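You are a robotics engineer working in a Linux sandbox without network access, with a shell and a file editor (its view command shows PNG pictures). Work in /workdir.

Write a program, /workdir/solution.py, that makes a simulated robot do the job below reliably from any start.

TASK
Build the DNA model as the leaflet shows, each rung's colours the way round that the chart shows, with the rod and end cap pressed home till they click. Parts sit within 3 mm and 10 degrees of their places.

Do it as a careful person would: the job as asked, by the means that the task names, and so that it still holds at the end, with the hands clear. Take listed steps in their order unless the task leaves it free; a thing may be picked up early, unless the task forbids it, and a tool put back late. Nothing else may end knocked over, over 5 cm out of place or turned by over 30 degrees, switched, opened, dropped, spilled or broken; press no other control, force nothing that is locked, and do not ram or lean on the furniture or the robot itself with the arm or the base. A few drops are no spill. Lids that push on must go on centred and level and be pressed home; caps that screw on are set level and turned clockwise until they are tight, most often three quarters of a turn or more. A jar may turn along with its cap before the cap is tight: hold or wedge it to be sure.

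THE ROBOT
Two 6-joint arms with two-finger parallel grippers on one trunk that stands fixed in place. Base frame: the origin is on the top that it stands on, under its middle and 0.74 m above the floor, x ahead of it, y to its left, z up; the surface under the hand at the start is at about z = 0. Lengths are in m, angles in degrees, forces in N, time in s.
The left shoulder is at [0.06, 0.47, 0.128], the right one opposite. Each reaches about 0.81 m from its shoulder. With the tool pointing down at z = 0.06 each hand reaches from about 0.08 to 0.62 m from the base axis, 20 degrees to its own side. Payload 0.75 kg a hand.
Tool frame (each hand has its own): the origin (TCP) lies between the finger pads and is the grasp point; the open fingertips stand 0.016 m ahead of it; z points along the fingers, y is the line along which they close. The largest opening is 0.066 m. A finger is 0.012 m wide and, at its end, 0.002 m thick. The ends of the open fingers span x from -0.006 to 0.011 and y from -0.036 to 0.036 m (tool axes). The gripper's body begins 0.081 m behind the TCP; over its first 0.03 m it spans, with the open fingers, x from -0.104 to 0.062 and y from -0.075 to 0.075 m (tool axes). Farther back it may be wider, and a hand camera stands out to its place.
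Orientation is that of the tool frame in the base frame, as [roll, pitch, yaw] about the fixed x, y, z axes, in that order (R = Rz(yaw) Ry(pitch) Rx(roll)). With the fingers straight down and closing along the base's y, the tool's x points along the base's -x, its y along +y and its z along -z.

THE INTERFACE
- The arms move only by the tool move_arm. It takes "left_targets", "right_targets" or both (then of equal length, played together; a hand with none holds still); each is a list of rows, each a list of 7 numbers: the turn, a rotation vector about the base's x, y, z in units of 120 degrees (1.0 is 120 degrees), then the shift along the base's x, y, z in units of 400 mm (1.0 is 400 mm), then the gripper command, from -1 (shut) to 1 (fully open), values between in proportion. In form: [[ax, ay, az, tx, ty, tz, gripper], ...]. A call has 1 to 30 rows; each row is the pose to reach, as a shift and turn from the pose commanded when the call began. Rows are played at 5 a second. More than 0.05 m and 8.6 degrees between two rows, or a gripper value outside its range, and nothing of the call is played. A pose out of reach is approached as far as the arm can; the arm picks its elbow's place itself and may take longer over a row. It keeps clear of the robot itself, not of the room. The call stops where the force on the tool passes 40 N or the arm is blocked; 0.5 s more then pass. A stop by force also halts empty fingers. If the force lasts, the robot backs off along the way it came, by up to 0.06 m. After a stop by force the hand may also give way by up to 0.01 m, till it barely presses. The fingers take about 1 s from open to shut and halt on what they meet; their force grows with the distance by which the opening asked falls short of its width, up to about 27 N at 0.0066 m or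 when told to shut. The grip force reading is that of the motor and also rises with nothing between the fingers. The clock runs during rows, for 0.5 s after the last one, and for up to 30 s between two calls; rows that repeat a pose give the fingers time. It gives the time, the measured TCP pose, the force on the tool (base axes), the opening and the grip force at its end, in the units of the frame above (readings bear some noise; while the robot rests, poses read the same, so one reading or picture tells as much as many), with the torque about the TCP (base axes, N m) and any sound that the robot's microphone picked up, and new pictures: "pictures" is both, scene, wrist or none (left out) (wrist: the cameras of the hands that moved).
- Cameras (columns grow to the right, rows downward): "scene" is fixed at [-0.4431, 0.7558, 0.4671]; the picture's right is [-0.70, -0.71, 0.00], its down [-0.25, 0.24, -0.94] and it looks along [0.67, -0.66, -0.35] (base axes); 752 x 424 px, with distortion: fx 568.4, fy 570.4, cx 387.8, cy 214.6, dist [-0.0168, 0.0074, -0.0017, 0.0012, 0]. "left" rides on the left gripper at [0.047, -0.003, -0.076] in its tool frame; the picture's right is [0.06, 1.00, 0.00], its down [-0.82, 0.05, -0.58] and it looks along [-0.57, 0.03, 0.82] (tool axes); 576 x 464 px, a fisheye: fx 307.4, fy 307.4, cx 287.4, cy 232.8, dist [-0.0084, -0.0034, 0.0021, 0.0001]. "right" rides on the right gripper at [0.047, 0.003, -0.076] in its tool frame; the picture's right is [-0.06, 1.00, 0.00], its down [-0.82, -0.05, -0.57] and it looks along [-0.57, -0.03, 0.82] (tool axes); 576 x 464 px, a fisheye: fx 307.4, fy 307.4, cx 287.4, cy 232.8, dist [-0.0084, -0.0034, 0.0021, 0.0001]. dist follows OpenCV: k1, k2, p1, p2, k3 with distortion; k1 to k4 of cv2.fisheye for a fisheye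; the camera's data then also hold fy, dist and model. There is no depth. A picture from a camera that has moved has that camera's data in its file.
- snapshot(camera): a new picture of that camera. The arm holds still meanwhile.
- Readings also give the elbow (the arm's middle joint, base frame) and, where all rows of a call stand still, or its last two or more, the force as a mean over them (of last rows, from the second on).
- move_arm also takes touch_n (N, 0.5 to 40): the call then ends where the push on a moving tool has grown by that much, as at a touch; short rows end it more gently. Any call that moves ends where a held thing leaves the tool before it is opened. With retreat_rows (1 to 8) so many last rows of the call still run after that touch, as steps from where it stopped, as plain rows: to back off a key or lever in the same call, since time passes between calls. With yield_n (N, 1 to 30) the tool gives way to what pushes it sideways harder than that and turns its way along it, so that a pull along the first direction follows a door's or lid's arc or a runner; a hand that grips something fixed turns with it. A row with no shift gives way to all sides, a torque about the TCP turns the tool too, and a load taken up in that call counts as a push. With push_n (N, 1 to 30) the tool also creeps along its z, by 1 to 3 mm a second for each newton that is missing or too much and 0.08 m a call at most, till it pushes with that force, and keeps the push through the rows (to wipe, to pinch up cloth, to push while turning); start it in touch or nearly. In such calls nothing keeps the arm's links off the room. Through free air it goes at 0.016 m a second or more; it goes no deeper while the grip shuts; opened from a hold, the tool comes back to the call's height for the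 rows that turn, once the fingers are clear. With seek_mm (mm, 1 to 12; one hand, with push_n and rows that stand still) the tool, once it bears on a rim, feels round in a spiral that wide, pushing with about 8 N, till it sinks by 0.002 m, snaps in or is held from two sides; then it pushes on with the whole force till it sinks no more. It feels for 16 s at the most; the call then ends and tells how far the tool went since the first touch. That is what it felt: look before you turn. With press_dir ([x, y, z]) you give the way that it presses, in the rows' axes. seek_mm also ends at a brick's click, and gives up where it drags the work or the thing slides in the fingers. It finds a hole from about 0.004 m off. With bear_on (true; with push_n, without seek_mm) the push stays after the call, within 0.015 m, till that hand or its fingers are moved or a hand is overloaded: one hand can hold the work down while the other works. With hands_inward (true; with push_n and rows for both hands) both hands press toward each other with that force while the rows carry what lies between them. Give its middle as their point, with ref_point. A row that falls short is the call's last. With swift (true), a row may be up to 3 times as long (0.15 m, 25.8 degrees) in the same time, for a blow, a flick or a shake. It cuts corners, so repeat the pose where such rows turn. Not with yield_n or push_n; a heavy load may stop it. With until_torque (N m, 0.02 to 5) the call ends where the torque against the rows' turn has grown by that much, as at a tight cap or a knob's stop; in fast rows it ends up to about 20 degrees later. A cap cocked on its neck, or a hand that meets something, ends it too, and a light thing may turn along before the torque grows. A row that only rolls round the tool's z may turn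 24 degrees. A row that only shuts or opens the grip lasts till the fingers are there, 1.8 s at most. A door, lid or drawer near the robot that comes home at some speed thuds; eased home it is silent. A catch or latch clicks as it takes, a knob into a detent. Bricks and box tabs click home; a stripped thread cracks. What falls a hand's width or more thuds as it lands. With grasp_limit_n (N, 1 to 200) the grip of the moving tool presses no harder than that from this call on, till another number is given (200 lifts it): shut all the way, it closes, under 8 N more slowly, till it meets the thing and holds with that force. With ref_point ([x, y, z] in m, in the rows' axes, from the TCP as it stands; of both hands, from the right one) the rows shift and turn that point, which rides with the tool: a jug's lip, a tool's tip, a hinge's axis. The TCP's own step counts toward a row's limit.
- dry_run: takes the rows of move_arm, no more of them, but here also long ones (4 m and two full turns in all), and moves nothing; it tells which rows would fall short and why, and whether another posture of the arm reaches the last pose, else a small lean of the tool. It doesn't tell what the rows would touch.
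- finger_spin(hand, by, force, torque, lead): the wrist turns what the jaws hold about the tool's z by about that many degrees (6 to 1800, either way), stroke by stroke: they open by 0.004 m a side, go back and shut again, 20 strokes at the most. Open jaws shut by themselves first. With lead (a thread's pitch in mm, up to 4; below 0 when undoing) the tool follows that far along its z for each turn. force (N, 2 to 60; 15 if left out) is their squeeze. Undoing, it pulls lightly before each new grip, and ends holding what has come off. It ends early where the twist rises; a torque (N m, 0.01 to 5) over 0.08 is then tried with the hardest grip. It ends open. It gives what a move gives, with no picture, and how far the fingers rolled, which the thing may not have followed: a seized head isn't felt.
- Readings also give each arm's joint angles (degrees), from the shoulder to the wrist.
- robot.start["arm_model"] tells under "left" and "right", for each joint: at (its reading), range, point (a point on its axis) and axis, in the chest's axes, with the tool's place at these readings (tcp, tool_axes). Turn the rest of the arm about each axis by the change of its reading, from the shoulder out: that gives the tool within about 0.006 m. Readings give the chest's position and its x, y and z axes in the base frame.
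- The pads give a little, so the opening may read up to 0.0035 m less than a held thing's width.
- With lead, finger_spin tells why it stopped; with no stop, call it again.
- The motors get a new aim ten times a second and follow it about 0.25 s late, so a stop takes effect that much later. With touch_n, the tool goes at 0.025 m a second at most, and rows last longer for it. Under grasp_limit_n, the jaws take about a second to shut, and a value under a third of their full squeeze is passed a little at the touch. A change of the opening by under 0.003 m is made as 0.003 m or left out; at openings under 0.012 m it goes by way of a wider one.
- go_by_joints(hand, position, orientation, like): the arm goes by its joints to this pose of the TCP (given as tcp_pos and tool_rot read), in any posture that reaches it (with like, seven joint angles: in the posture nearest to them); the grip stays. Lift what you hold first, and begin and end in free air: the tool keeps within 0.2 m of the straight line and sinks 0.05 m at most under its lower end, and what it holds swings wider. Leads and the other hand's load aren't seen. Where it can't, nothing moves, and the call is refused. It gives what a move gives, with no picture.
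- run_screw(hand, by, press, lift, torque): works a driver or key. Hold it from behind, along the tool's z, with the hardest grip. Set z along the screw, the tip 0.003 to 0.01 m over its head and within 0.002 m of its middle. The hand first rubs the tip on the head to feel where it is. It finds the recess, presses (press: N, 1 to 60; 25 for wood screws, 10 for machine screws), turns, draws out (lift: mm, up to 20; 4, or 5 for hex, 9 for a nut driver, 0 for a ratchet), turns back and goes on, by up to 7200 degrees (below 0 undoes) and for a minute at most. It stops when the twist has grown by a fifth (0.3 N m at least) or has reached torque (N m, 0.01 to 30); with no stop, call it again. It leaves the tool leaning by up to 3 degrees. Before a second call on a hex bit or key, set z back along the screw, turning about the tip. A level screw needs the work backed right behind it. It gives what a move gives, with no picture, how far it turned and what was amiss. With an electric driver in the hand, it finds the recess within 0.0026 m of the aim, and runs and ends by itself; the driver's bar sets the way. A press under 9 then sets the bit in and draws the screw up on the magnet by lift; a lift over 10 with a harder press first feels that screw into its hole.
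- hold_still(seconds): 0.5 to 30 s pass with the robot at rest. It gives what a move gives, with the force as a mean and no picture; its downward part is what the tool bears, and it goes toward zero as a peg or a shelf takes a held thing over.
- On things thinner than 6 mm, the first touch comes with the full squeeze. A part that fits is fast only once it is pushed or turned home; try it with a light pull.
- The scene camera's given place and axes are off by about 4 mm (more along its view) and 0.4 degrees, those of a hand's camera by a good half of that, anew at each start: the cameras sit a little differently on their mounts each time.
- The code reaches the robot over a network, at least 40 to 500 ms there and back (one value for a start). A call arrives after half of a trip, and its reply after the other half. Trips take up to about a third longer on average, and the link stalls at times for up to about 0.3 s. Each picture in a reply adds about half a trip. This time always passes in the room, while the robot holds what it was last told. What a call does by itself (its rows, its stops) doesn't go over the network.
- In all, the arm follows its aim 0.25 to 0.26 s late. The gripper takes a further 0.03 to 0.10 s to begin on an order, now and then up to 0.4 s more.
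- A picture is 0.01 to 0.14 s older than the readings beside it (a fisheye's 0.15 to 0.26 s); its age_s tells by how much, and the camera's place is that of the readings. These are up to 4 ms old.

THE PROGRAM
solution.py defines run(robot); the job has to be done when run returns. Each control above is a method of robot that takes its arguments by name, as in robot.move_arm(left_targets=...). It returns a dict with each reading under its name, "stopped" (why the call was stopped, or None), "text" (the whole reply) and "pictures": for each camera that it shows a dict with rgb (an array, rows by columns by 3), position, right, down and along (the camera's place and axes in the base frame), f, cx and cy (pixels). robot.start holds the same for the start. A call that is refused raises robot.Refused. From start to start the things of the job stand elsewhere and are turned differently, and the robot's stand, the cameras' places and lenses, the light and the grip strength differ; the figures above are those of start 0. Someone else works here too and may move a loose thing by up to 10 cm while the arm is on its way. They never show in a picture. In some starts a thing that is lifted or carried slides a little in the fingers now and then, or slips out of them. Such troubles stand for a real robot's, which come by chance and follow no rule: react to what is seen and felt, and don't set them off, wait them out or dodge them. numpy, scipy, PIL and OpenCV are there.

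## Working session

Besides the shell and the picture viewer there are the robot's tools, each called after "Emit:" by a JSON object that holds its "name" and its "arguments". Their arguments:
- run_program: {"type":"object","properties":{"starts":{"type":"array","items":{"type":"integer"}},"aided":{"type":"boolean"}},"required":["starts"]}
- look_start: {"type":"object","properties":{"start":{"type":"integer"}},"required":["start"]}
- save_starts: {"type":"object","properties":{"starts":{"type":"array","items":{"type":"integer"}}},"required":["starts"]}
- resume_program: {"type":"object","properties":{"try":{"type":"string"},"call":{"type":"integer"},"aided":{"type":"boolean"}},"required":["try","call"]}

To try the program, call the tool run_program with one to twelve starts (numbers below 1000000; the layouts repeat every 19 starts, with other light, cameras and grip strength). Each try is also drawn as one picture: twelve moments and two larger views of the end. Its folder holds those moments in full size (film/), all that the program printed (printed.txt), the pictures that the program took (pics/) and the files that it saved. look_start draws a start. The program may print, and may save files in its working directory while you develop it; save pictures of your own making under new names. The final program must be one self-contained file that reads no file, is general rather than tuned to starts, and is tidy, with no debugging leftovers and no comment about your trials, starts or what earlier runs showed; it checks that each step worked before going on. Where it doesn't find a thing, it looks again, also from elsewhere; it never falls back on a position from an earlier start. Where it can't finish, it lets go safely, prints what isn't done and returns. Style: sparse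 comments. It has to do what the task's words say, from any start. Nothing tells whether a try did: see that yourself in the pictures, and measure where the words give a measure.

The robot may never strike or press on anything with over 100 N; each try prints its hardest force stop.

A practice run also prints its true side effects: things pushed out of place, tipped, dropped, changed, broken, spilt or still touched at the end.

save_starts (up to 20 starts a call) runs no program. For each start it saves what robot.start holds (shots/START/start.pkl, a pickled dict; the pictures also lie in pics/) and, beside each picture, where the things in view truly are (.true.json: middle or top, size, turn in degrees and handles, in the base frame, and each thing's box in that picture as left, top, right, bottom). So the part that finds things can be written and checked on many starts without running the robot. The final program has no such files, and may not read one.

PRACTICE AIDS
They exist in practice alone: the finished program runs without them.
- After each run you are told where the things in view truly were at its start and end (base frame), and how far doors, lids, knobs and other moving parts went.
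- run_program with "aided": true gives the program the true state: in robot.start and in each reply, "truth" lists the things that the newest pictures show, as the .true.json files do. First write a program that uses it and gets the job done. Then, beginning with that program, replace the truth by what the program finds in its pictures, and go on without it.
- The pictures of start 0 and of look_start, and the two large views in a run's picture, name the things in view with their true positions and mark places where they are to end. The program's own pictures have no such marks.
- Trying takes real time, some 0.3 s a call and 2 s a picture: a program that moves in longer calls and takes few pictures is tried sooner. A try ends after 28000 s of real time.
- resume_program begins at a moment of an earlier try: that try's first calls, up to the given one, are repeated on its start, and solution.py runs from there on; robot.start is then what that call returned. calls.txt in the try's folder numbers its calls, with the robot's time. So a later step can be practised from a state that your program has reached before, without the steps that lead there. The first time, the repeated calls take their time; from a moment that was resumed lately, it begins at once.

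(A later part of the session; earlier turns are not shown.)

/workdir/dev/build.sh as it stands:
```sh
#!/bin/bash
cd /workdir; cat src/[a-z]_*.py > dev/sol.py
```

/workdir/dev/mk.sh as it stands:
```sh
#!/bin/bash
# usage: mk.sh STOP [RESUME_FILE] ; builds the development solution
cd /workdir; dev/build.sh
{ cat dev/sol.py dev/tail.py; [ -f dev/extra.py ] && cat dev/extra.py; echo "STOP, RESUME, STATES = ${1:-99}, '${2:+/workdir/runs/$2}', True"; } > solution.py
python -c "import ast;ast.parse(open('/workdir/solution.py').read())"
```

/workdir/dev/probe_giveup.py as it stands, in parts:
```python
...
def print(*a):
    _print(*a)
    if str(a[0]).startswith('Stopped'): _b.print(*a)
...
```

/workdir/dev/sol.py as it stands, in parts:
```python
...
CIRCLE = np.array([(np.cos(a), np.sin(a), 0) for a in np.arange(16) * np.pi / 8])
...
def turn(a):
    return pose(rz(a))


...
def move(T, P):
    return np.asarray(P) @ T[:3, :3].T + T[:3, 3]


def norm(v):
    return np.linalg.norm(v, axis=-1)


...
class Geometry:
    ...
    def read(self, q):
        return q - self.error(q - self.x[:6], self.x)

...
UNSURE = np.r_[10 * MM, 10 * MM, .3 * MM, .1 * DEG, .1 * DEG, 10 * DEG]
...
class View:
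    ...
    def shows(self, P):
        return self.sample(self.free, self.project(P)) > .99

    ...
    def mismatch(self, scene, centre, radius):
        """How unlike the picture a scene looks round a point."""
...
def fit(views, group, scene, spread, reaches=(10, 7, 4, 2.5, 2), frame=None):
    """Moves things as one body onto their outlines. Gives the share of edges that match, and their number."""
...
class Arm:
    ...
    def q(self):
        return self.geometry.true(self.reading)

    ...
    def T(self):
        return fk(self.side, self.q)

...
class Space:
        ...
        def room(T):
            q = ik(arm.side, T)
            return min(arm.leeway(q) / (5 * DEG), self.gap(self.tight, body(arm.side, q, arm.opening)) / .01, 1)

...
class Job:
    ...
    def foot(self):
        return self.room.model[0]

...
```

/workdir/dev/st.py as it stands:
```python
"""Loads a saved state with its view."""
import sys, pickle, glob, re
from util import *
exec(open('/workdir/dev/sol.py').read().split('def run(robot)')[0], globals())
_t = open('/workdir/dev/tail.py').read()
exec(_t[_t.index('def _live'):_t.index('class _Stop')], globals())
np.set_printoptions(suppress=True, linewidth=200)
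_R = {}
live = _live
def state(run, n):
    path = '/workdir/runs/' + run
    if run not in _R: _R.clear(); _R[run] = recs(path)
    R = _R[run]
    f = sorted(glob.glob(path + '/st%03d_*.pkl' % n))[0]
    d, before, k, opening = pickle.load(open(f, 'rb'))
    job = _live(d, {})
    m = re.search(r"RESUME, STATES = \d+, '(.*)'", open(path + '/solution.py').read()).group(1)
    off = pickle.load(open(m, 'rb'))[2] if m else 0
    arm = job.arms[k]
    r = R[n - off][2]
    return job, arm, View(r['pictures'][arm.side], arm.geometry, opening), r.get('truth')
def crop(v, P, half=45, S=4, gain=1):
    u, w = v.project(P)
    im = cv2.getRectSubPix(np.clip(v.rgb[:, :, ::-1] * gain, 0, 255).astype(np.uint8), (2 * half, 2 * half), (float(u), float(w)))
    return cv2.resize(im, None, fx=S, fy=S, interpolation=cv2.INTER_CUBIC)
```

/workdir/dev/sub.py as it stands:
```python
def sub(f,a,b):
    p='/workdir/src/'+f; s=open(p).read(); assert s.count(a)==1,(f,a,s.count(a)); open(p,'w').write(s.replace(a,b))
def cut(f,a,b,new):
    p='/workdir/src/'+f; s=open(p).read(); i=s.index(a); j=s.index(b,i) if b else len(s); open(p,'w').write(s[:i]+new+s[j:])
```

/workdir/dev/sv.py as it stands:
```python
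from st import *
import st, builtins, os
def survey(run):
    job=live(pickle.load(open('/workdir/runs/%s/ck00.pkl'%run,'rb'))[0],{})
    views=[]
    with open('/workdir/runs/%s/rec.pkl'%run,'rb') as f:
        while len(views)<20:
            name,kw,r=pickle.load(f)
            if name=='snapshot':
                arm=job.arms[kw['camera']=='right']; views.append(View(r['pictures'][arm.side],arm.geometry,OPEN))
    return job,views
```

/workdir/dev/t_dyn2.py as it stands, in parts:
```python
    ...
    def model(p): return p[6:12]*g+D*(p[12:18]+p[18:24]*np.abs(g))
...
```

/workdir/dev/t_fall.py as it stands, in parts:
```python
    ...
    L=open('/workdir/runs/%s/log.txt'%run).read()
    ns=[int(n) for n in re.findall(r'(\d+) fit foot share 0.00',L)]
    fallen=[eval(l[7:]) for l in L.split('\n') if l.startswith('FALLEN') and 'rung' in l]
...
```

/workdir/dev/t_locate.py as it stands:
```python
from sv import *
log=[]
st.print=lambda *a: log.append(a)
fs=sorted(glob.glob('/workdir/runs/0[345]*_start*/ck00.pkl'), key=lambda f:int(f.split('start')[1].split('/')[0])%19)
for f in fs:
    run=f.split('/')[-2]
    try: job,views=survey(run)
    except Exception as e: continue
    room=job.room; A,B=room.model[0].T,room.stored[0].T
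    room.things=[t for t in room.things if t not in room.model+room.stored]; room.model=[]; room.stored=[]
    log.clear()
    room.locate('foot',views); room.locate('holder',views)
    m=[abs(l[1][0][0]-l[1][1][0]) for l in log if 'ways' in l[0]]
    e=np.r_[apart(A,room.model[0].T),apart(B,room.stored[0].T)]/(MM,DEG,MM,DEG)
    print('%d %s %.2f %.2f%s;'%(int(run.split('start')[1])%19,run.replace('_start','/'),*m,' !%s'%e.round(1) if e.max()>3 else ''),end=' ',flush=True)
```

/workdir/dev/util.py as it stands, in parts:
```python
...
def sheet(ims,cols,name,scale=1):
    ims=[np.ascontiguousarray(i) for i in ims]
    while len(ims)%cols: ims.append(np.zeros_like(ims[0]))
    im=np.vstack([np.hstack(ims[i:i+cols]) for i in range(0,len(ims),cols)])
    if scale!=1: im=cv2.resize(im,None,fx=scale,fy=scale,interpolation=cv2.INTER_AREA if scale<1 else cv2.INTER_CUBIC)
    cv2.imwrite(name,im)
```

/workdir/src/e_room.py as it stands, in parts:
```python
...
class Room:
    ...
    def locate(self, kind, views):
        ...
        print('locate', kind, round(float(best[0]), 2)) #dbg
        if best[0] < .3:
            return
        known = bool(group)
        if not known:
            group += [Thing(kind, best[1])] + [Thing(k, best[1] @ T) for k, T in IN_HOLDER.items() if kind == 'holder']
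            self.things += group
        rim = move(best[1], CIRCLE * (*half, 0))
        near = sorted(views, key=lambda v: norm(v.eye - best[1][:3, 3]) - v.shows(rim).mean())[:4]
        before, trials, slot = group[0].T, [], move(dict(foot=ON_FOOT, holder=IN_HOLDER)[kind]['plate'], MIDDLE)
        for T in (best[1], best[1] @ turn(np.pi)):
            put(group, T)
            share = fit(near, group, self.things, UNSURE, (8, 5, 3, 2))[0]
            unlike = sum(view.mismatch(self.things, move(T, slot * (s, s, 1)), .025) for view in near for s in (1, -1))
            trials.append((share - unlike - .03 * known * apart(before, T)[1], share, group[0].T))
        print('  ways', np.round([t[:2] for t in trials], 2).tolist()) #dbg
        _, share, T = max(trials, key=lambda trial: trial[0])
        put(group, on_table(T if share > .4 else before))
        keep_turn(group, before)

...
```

```bash
cd /workdir/dev && cat > q.py <<'E'
from sv import *
st.print=lambda *a: None
ims=[]
for run in ('049_start76','050_start89'):
    job,views=survey(run); room=job.room; T=room.model[0].T; foot=room.model[0]
    rim = move(T, CIRCLE * (.075,.055, 0))
    near = sorted(views, key=lambda v: norm(v.eye - T[:3, 3]) - v.shows(rim).mean())[:6]
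    for v in near:
        out=[]
        for a in (0,np.pi):
            foot.T=T@turn(a); s,c=fit([v],[foot],room.things,UNSURE,(8,5,3,2))
            out.append('%.2f %3d m %.3f'%(s,c,sum(v.mismatch(room.things, move(T, (0,s*.0465,.02)), .025) for s in (1,-1))))
        print(run,views.index(v),'%.2f'%v.shows(rim).mean(),'%.2f'%norm(v.eye-T[:3,3]),out)
        ims.append(crop(v,T[:3,3],75,2))
    foot.T=T
sheet(ims,6,'/workdir/pics/q.png')
E
python3 q.py
```

```text
049_start76 13 0.88 0.57 ['0.91 223 m 0.454', '0.86 203 m 0.454']
049_start76 5 0.69 0.39 ['0.99 157 m 0.356', '0.68 104 m 0.438']
049_start76 19 0.69 0.40 ['0.97 194 m 0.434', '0.74 154 m 0.477']
049_start76 2 0.69 0.44 ['0.94 160 m 0.394', '0.96 155 m 0.379']
049_start76 7 0.56 0.32 ['0.96 184 m 0.369', '0.72 136 m 0.511']
049_start76 15 0.62 0.39 ['0.98 209 m 0.439', '0.86 157 m 0.472']
050_start89 19 1.00 0.38 ['0.99 194 m 0.411', '0.84 163 m 0.411']
050_start89 16 1.00 0.38 ['0.91 204 m 0.452', '0.95 147 m 0.458']
050_start89 9 1.00 0.39 ['0.96 245 m 0.375', '0.83 187 m 0.385']
050_start89 7 0.88 0.27 ['0.98 270 m 0.342', '0.73 207 m 0.386']
050_start89 6 1.00 0.39 ['0.98 237 m 0.408', '0.92 184 m 0.421']
050_start89 12 1.00 0.41 ['0.97 231 m 0.416', '0.75 232 m 0.440']
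```

View /workdir/pics/q.png

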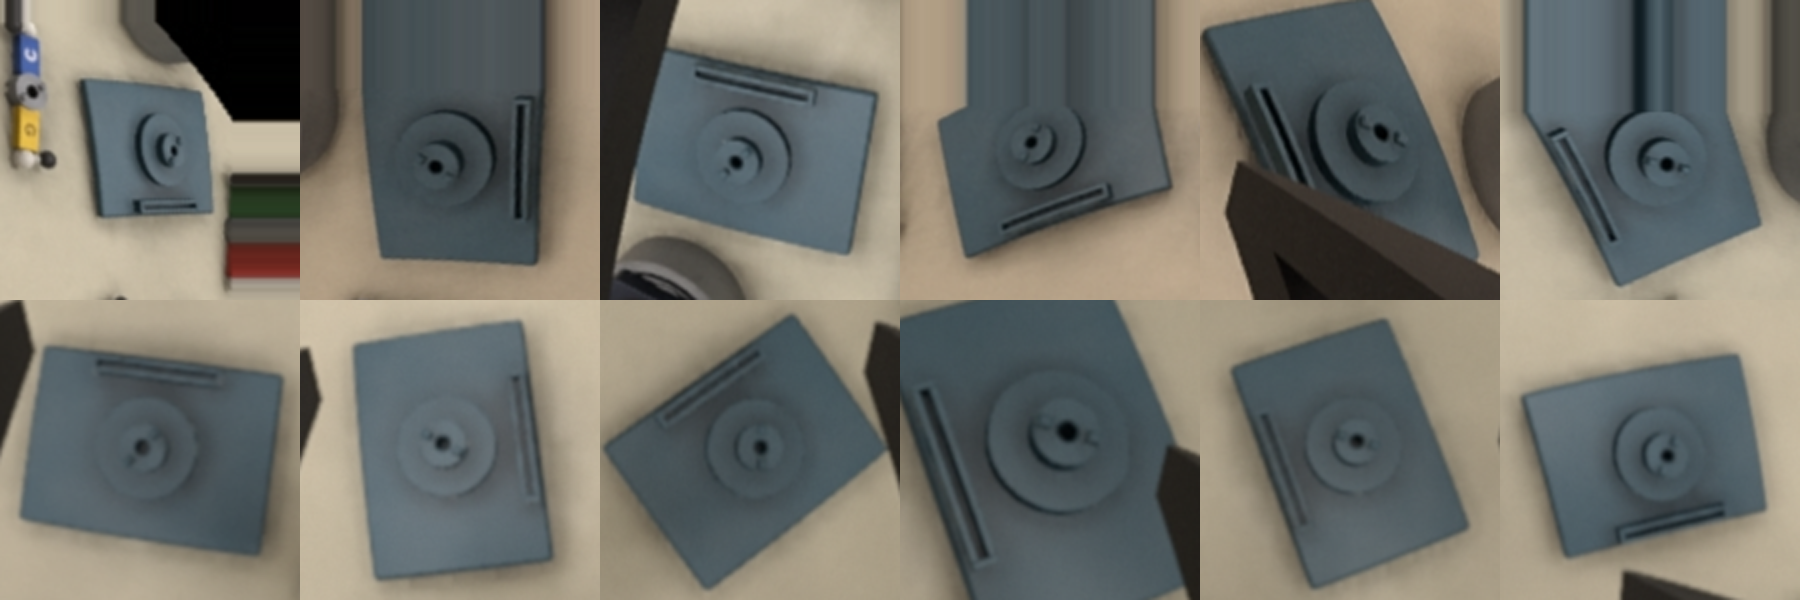

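```bash
cd /workdir/dev && python3 - <<'E'
from sub import *
sub('e_room.py', "v.shows(rim).mean())[:4]", "v.shows(rim).mean())[:6]")
sub('e_room.py', "share = fit(near, group, self.things, UNSURE, (8, 5, 3, 2))[0]", "share, count = fit(near, group, self.things, UNSURE, (8, 5, 3, 2))")
sub('e_room.py', "trials.append((share - unlike - .03 * known", "trials.append((share + np.log(count + 1) - unlike - .05 * known")
E
./build.sh; sed -i 's/^for f in fs:/for f in fs[::2]:/' t_locate.py; timeout 570 python3 t_locate.py
```

```text
0 038/38 0.32 1.02; 0 041/57 0.51 0.88; 1 041/58 0.64 1.30; 1 031/1 0.62 1.18; 1 038/39 0.81 1.27; 2 045/59 0.57 1.12; 2 038/40 0.55 1.03; 3 038/41 0.56 1.09; 4 033/23 0.91 1.17; 4 038/42 1.02 1.11; 4 051/80 1.15 1.31; 4 050/80 1.20 1.28; 5 041/62 0.74 0.98; 6 038/44 0.47 1.08; 6 050/82 0.45 1.07; 7 043/64 0.76 0.92; 7 047/102 0.65 1.04; 8 038/46 0.75 1.29; 8 044/65 0.74 1.21; 8 043/65 0.70 1.17; 9 043/66 0.68 1.16; 9 050/85 0.78 1.27; 10 040/48 0.72 0.93; 10 043/67 0.85 0.94; 11 047/106 0.98 1.17; 11 049/87 0.85 1.07; 12 050/88 0.77 1.04; 13 040/51 0.58 1.15; 13 050/89 0.46 1.21; 14 044/71 0.54 1.15; 14 047/109 0.58 1.38; 15 051/91 0.69 0.98; 16 040/54 0.64 1.26; 16 051/92 0.75 1.34 ![  0.2   0.    1.  179.9]; 17 033/36 0.76 1.05; 17 051/93 0.75 1.13; 18 040/56 0.51 1.20; 
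```

```bash
cd /workdir && for s in 80 85 90 91 92 93; do echo == $s; grep -E "FORCED|CHECK|TRUTH|SINK|stir|EARLY|fit plate|THERE|TROUBLE|fit foot" runs/051_start$s/log.txt | cut -c1-100 | sed 's/^ *//' | tr '\n' ';' | sed 's/fit plate share/fp/g; s/fit foot share/ff/g; s/  */ /g' | cut -c1-2600; echo; done
```

```text
== 80
61 ff 0.81 167 [-1.5 -1.7 -0.5 -0.1 0. -0. ];61 fp 0.94 30 [ 0.2 -0. 1.4 -0. 0.3 0. ];FORCED plate 2.7899975466664273;71 ff 0.74 184 [ 0.3 2.6 -0.1 -0.1 0. 0.2];71 fp 1.00 0 [-0.7 -0.1 -0.3 0.7 0.2 -0.2];71 fp 0.98 0 [-0.7 0.5 -0. 2. 0.3 -0.2];71 fp 0.98 0 [-0.7 -0.7 -0.5 -0.7 0.1 -0.3];71 fp 1.00 0 [-0.7 0.6 0. 2.3 0.3 -0.1];71 fp 0.68 0 [-0.5 -0.5 8.6 -1.6 -0.4 -0.4];71 fp 0.98 0 [-0.7 0.6 0. 2.3 0.3 -0.3];71 fp 0.67 0 [-0.6 -0.5 8.6 -1.5 0.7 0.4];THERE plate 0.181 0.234;CHECK plate [-0.7 -0.7 -0.5 -0.7 0.1 -0.3] False;TRUTH [([0.376, 0.046, 0.028], 0)];FORCED rod [ 0.95923326 -2.94967414 4.26714416];81 ff 1.00 64 [ 0.8 -2.3 -0.2 -0. 0. -0.1];SINK rod [0.1 1.7 2.5];stir 1.5 [0.4 2.1 7.4];stir 2.5 [-1.2 2.8 6. ];SINK rod [-2. 2.9 0.5];SINK rod [-0.1 1.2 3.8];102 ff 0.95 102 [-0.2 0.5 -0.7 -0.1 -0. -0.2];THERE rod 0.217 0.223;CHECK rod [ 0. -0.1 -0. 0.2 -0.2 -0. ] True;TRUTH [([0.376, 0.046, 0.028], 0)];

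== 85
62 ff 0.89 175 [ 0.2 -0.4 -0.2 -0. 0. -0.2];62 fp 0.80 44 [-1.7 -0.1 -0.8 0.1 -0.7 -0.1];FORCED plate -2.7845222091648343;72 ff 0.87 167 [-0.4 -0.9 0.8 -0. 0.1 -0.1];72 fp 0.27 0 [ 0.3 0.6 -3.5 -3. 2.2 -0.1];72 fp 0.19 0 [-0.2 2.1 -6.8 1.7 3.4 0.2];72 fp 0.36 0 [ 1.1 0.1 2.7 -4.9 0.4 -0. ];72 fp 0.23 0 [ 1.9 1.9 -1.6 0.4 -1.1 0.7];72 fp 0.93 0 [ 1.4 2.6 10. 1.5 -0.5 -0.2];72 fp 0.29 0 [ 0. 2. -2.8 0.7 2.7 -0.1];72 fp 0.92 0 [ 1.3 2.5 10.1 1.5 0.1 0.3];THERE plate 0.233 0.254;CHECK plate [ 1.3 2.5 10.1 1.5 0.1 0.3] False;TRUTH [([0.281, -0.01, 0.038], 0)];81 ff 0.92 158 [ 0.8 1.4 -0.2 -0. 0. 0.1];81 fp 0.85 45 [-1.8 -0.2 -1. 0.1 -0.6 -0.1];SINK plate [-0.7 0.2 2.7];SINK plate [-0.7 0.3 2.4];93 ff 0.86 187 [-0.9 -1.5 0.8 0. 0.1 -0.1];93 fp 0.94 0 [ 0.2 -0.5 -0.6 1.3 -0.3 -0. ];93 fp 0.93 0 [ 0.2 0.2 -0.2 2.9 -0.4 -0.1];93 fp 0.93 0 [ 0.1 -1.3 -1.1 -0.7 -0.3 0. ];93 fp 0.91 0 [ 0.2 0.3 -0. 3.3 -0.3 0.1];93 fp 0.93 0 [ 0.4 -1.4 -0.9 -0.6 -1.1 -0.7];93 fp 0.93 0 [ 0.2 0.2 -0.1 3.2 -0.5 -0.2];93 fp 0.94 0 [-0.1 -1.4 -0.8 -0.5 0.5 0.7];THERE plate 0.222 0.237;CHECK plate [ 0.2 -0.5 -0.6 1.3 -0.3 -0. ] False;TRUTH [([0.28, -0.014, 0.028], 0)];FORCED rod [ 3.46291162 -1.01348629 4.08016537];103 ff 1.00 95 [-0.1 1.4 0.4 -0. 0. 0.3];SINK rod [-0.5 0.2 1.5];stir 1.5 [0.4 0.9 6.3];stir 2.5 [0.5 1.4 6.3];stir 3.5 [0.8 1.3 6.2];SINK rod [-1.7 1.3 -0.2];SINK rod [ 2. 1.1 10.2];125 ff 1.00 159 [-0.4 0.1 0.1 -0. -0. -0.1];THERE rod 0.174 0.198;CHECK rod [-0.1 -0. -0.5 0.1 -0.3 -0. ] True;TRUTH [([0.28, -0.014, 0.028], 0)];

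== 90
TROUBLE plate stopped in row 6 (right hand): the arm was blocked (upper arm on something outside);;90 ff 0.91 205 [-1.8 0.4 0.6 0. 0. -0. ];90 fp 0.00 0 [ 0. -0. -0. 0. 0. -0.];FORCED plate -2.975525816288501;100 ff 0.75 180 [ 1.9 1.7 0.7 0. -0. 0.1];100 fp 1.00 0 [-6.2 -0.1 4.8 1.4 8.7 -0.4];100 fp 0.45 0 [-4.5 0.5 3.2 4.5 4.6 1.5];100 fp 1.00 0 [-6.1 -0.1 4.7 1. 8.5 -0.6];100 fp 1.00 0 [-6.2 -0. 5. 1.8 8.9 -0.1];100 fp 1.00 0 [-6.1 -0.1 4.7 1. 8.2 -0.9];100 fp 1.00 0 [-6.2 -0. 5. 1.7 8.9 -0.3];100 fp 1.00 0 [-6.2 -0.2 4.8 1.1 8.8 -0.4];THERE plate 0.175 0.232;CHECK plate [-6.2 -0.2 4.8 1.1 8.8 -0.4] False;TRUTH [([0.188, 0.023, 0.033], 9)];113 ff 0.88 197 [-1.5 -1.8 0.2 -0. -0. -0. ];113 fp 0.23 3 [ 1. -0. -0.2 0. -0.6 -0. ];SINK plate [ 0.5 -0.3 0.4];SINK plate [ 0.4 -0.6 1.8];125 ff 0.77 215 [ 1.2 1.8 0.3 -0. -0. 0.1];125 fp 1.00 0 [-0.6 -0.1 -0.4 0.9 0.1 0. ];125 fp 1.00 0 [-0.6 0.5 -0.2 2.2 0.1 -0. ];125 fp 1.00 0 [-0.6 -0.7 -0.7 -0.4 0.1 0. ];125 fp 1.00 0 [-0.6 0.5 -0.1 2.4 0.2 0.1];125 fp 1.00 0 [-0.4 -0.7 -0.6 -0.4 -0.4 -0.4];125 fp 1.00 0 [-0.6 0.5 -0.1 2.4 0.1 -0.1];125 fp 0.99 0 [-0.7 -0.8 -0.6 -0.5 0.6 0.4];THERE plate 0.172 0.223;CHECK plate [-0.4 -0.7 -0.6 -0.4 -0.4 -0.4] False;TRUTH [([0.188, 0.02, 0.028], 0)];FORCED rod [ 0.43924508 -2.91364628 4.22923829];135 ff 0.98 57 [-1. -2.7 -0. 0. 0. 0.1];SINK rod [ 1.3 -0.4 2. ];stir 1.5 [1.1 0.6 7.2];SINK rod [-1.3 -0.1 -0.2];SINK rod [ 0.2 -1.4 3.6];154 ff 0.99 147 [ 0.3 -0. -0.4 -0. -0. 0. ];THERE rod 0.166 0.186;CHECK rod [-0. -0.1 -0. 0.1 -0.4 -0. ] True;TRUTH [([0.188, 0.02, 0.028], 0)];

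== 91
61 ff 0.92 142 [-3. 1.4 -0.5 0.1 -0. -0.2];61 fp 0.73 44 [-1.3 -0.2 -3.1 0.1 2. 0. ];FORCED plate 4.138317104886201;71 ff 0.75 167 [ 1.5 2.1 -1.1 0. -0.1 0.6];71 fp 0.98 0 [ 5.8 0.1 4.9 1.7 -9. 0.2];71 fp 0.27 0 [-1.4 0.5 -0.6 7.1 6.2 -0.8];71 fp 0.98 0 [ 5.8 -0. 4.8 1.4 -8.8 0.4];71 fp 0.98 0 [ 5.8 0.2 5. 2.1 -9. 0.2];71 fp 0.98 0 [ 5.9 -0.1 4.8 1.4 -9.1 0.2];71 fp 0.43 0 [ 3.9 0.9 2.6 5.1 -4.7 -2.1];71 fp 0.98 0 [ 5.7 -0.1 4.9 1.4 -8.4 0.7];THERE plate 0.18 0.229;CHECK plate [ 5.9 -0.1 4.8 1.4 -9.1 0.2] False;TRUTH [([0.128, 0.028, 0.033], 9)];81 ff 0.99 152 [-1.3 -2.3 -0.7 0.1 -0. -0.5];81 fp 0.72 41 [-1.1 -0.2 -3. 0.1 2.2 -0. ];SINK plate [-0.1 -1.4 -0.6];SINK plate [ 0.1 -1.1 -1. ];93 ff 0.74 178 [ 0.8 2.2 -0.9 0. -0.1 0.5];93 fp 1.00 0 [-0.9 0.3 -0.5 2.9 -0.2 -0.4];93 fp 1.00 0 [-0.9 0.8 -0.3 4. -0.2 -0.4];93 fp 1.00 0 [-0.9 -0.4 -0.8 1.4 -0.3 -0.4];93 fp 1.00 0 [-0.9 0.8 -0.2 4.2 -0.2 -0.3];93 fp 1.00 0 [-0.7 -0.4 -0.8 1.4 -0.8 -0.8];93 fp 1.00 0 [-0.9 0.8 -0.2 4.2 -0.3 -0.5];93 fp 1.00 0 [-1. -0.5 -0.7 1.4 0.2 -0. ];THERE plate 0.172 0.22;CHECK plate [-1. -0.5 -0.7 1.4 0.2 -0. ] False;TRUTH [([0.13, 0.032, 0.028], 2)];FORCED rod [-1.19172871 -1.79392189 3.6008766 ];106 ff 0.91 97 [-0.6 -2.6 -1.1 0. 0. -0.8];SINK rod [-1.7 -1. 1. ];stir 1.5 [-1.3 -0.7 5.9];stir 2.5 [-2.1 -1.6 6.1];stir 3.5 [-1.3 -0.5 6.2];SINK rod [1.1 0.2 1.1];SINK rod [ 0.1 -1.2 1.9];126 ff 0.93 166 [ 1.6 0.8 -1.6 0.1 -0. -0.1];THERE rod 0.219 0.234;CHECK rod [-0. -0.5 -0. 0.3 0.3 -0. ] True;TRUTH [([0.13, 0.031, 0.028], 0)];

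== 92
TROUBLE plate stopped in row 4 (right hand): the force on the tool passed its limit at 57 N (the r;89 ff 0.96 141 [ 0.3 -0.7 -1.2 0.1 -0. -0.1];89 fp 0.75 42 [ 0.5 0. -0.9 0.1 0.7 0. ];FORCED plate 3.086499016024761;99 ff 0.79 179 [-0.4 1.5 -1.3 0.1 -0. 0.6];99 fp 1.00 0 [ 2.2 0.1 4.4 8.3 -8.4 0. ];99 fp 1.00 0 [ 2.2 0.2 4.5 8.5 -8.5 -0.1];99 fp 1.00 0 [ 2.2 0.1 4.3 8. -8.2 0.1];99 fp 1.00 0 [ 2.2 0.2 4.5 8.5 -8.4 0. ];99 fp 0.37 0 [ 1.5 -1.3 8.6 4.7 -7.9 -0. ];99 fp 1.00 0 [ 2.2 0.2 4.6 8.6 -8.6 -0.2];99 fp 1.00 0 [ 2.1 0.1 4.3 8. -8.1 0.2];THERE plate 0.179 0.236;CHECK plate [ 2.1 0.1 4.3 8. -8.1 0.2] False;TRUTH [([0.147, 0.034, 0.033], 11)];108 ff 0.99 146 [ 0.2 -1.4 -0.8 0.1 -0. -0.5];108 fp 0.80 32 [-0.1 -0. -0.3 0. 0.6 -0. ];SINK plate [ 1. -0.3 -1.2];SINK plate [1.1 0. 0.6];120 ff 0.76 215 [-0.3 1.5 -1.2 0.1 -0. 0.4];120 fp 1.00 0 [-0.8 -0.6 -0.6 3.4 -0. -0.2];120 fp 1.00 0 [-0.8 -0.1 -0.4 4.5 -0.1 -0.2];120 fp 0.99 0 [-0.8 -1.2 -0.9 2.1 -0. -0.2];120 fp 1.00 0 [-0.8 -0. -0.3 4.7 0.1 -0. ];120 fp 0.52 0 [-0.8 -1.1 8.8 2.4 -0.5 -0.4];120 fp 1.00 0 [-0.8 -0. -0.3 4.7 -0.1 -0.3];120 fp 0.52 0 [-0.9 -0.9 8.6 3.1 0.5 0.2];THERE plate 0.179 0.228;CHECK plate [-0.8 -0.6 -0.6 3.4 -0. -0.2] False;TRUTH [([0.148, 0.035, 0.028], 3)];FORCED rod [-2.8426737 2.23528147 4.09570505];130 ff 0.94 51 [ 0.2 -1.3 -1.2 0. -0. -0.2];SINK rod [ 1.1 -0. 1.4];stir 1.5 [1.7 0.9 6.1];stir 2.5 [1.6 0.3 6.2];stir 3.5 [ 1. -0.5 6.4];SINK rod [ 1.3 -0.4 6.3];144 ff 0.95 52 [ 0. 0. -1.3 0. -0. 0.1];SINK rod [0.9 0.4 1.2];SINK rod [0.9 0.3 1.2];SINK rod [0.9 0.5 3. ];162 ff 0.93 132 [-0.1 0.1 -1.6 -0. -0.1 -0.1];THERE rod 0.17 0.193;CHECK rod [-0.1 0.2 -0. -0.2 -0.5 0. ] True;TRUTH [([0.148, 0.035, 0.028], 0)];

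== 93
63 ff 0.76 196 [ 2. -0.8 0.3 -0. 0. -0.1];63 fp 0.87 20 [-1.4 -0.3 -0.2 -0.1 1.7 -0. ];FORCED plate 3.689141285034686;73 ff 0.82 182 [-1.4 -0.9 0.6 0.1 0.1 0. ];73 fp 0.90 0 [-0.6 0.1 -1. 0.4 -0.2 -0.3];73 fp 0.90 0 [-0.6 0.7 -0.7 1.8 -0.3 -0.3];73 fp 0.90 0 [-0.5 -0.7 -1.2 -1.4 -0.3 -0.3];73 fp 0.90 0 [-0.6 0.8 -0.6 2. -0.2 -0.2];73 fp 0.90 0 [-0.4 -0.7 -1.1 -1.2 -0.9 -0.9];73 fp 0.90 0 [-0.6 0.8 -0.6 2. -0.4 -0.4];73 fp 0.89 0 [-0.8 -0.9 -0.9 -1.4 0.5 0.4];THERE plate 0.147 0.17;CHECK plate [-0.5 -0.7 -1.2 -1.4 -0.3 -0.3] False;TRUTH [([0.237, -0.053, 0.028], 0)];FORCED rod [2.12317114 3.1306602 4.31700101];83 ff 0.93 90 [ 0.5 1.8 0. 0. 0. -0.1];SINK rod [ 1.3 -0.5 2.1];stir 1.5 [1.6 1.4 6.7];stir 2.5 [1.6 1.3 6.6];stir 3.5 [1.7 1.7 6.6];SINK rod [2. 1.1 6.4];97 ff 0.99 104 [-0.2 -0.5 -0. 0. 0. 0. ];stir 1.5 [1.1 1.5 5.9];stir 2.5 [0.8 1.5 5.8];stir 3.5 [0.8 1.4 5.7];SINK rod [1.5 1.2 5. ];110 ff 0.95 79 [-0.6 -0.2 -0.1 0. -0. -0.1];SINK rod [0.7 0.7 0.5];SINK rod [0.6 0. 0.3];SINK rod [2.1 0.4 2.2];128 ff 0.95 220 [ 1.3 -0.9 -0.8 -0. 0.1 -0.1];THERE rod 0.166 0.187;CHECK rod [-0.1 -0.1 -1. 0.4 0. 0. ] True;TRUTH [([0.237, -0.053, 0.028], 0)];
```

```bash
cd /workdir && rm -f dev/extra.py && rm -rf bak/src_051 && cp -r src bak/src_051 && dev/mk.sh 99 && cat > dev/chk.py <<'E'
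"""Summarises runs: end state against the goal, troubles, contacts."""
import glob,re,sys
WANT=[0,216,72,288,324,180,216,72,108,144,0,36]; KIND='red red yel yel yel red yel red red yel yel red'.split()
for f in sorted(glob.glob('/workdir/runs/%s_start*/log.txt'%sys.argv[1]),key=lambda f:int(f.split('start')[1].split('/')[0])):
    L=open(f).read().split('\n'); run=f.split('/')[-2]
    tr=[l for l in L if l.startswith(('TRUE','END'))]
    feet={l.split('|')[0].split('foot')[1].strip() for l in tr if 'foot' in l}
    items={}
    for l in tr[-6:]:
        for m in re.finditer(r'(\w+):z(\d+),a(\d+),t(\d+),d(\d+)',l):
            k=m[1]; z=int(m[2]); items[k if k not in('red','yel') else round((z-46)/16)]=(k,z,int(m[3]),int(m[4]),int(m[5]))
    bad=[]; worst=0
    for i in range(12):
        t=items.get(i)
        if not t: bad.append('no%d'%i); continue
        e=abs((t[2]-WANT[i]+180)%360-180); worst=max(worst,e)
        if t[0]!=KIND[i] or e>6 or abs(t[1]-46-16*i)>1 or t[3]>3: bad.append(t)
    print(run,'L%d'%(int(run.split('start')[1])%19),'worst',worst,bad,[items.get(k) for k in('nam','bla','cen','end','ora') if k in items],'feet',len(feet) if len(feet)<2 else sorted(feet),
          'stirs',sum('stir' in l for l in L),'regrips',sum('CHECK' in l for l in L)-16,'moves',sum('  move ' in l for l in L),[l.strip()[:70] for l in L if 'TROUBLE' in l or 'leant' in l or 'LOST' in l])
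E
```

```text
(no output)
```

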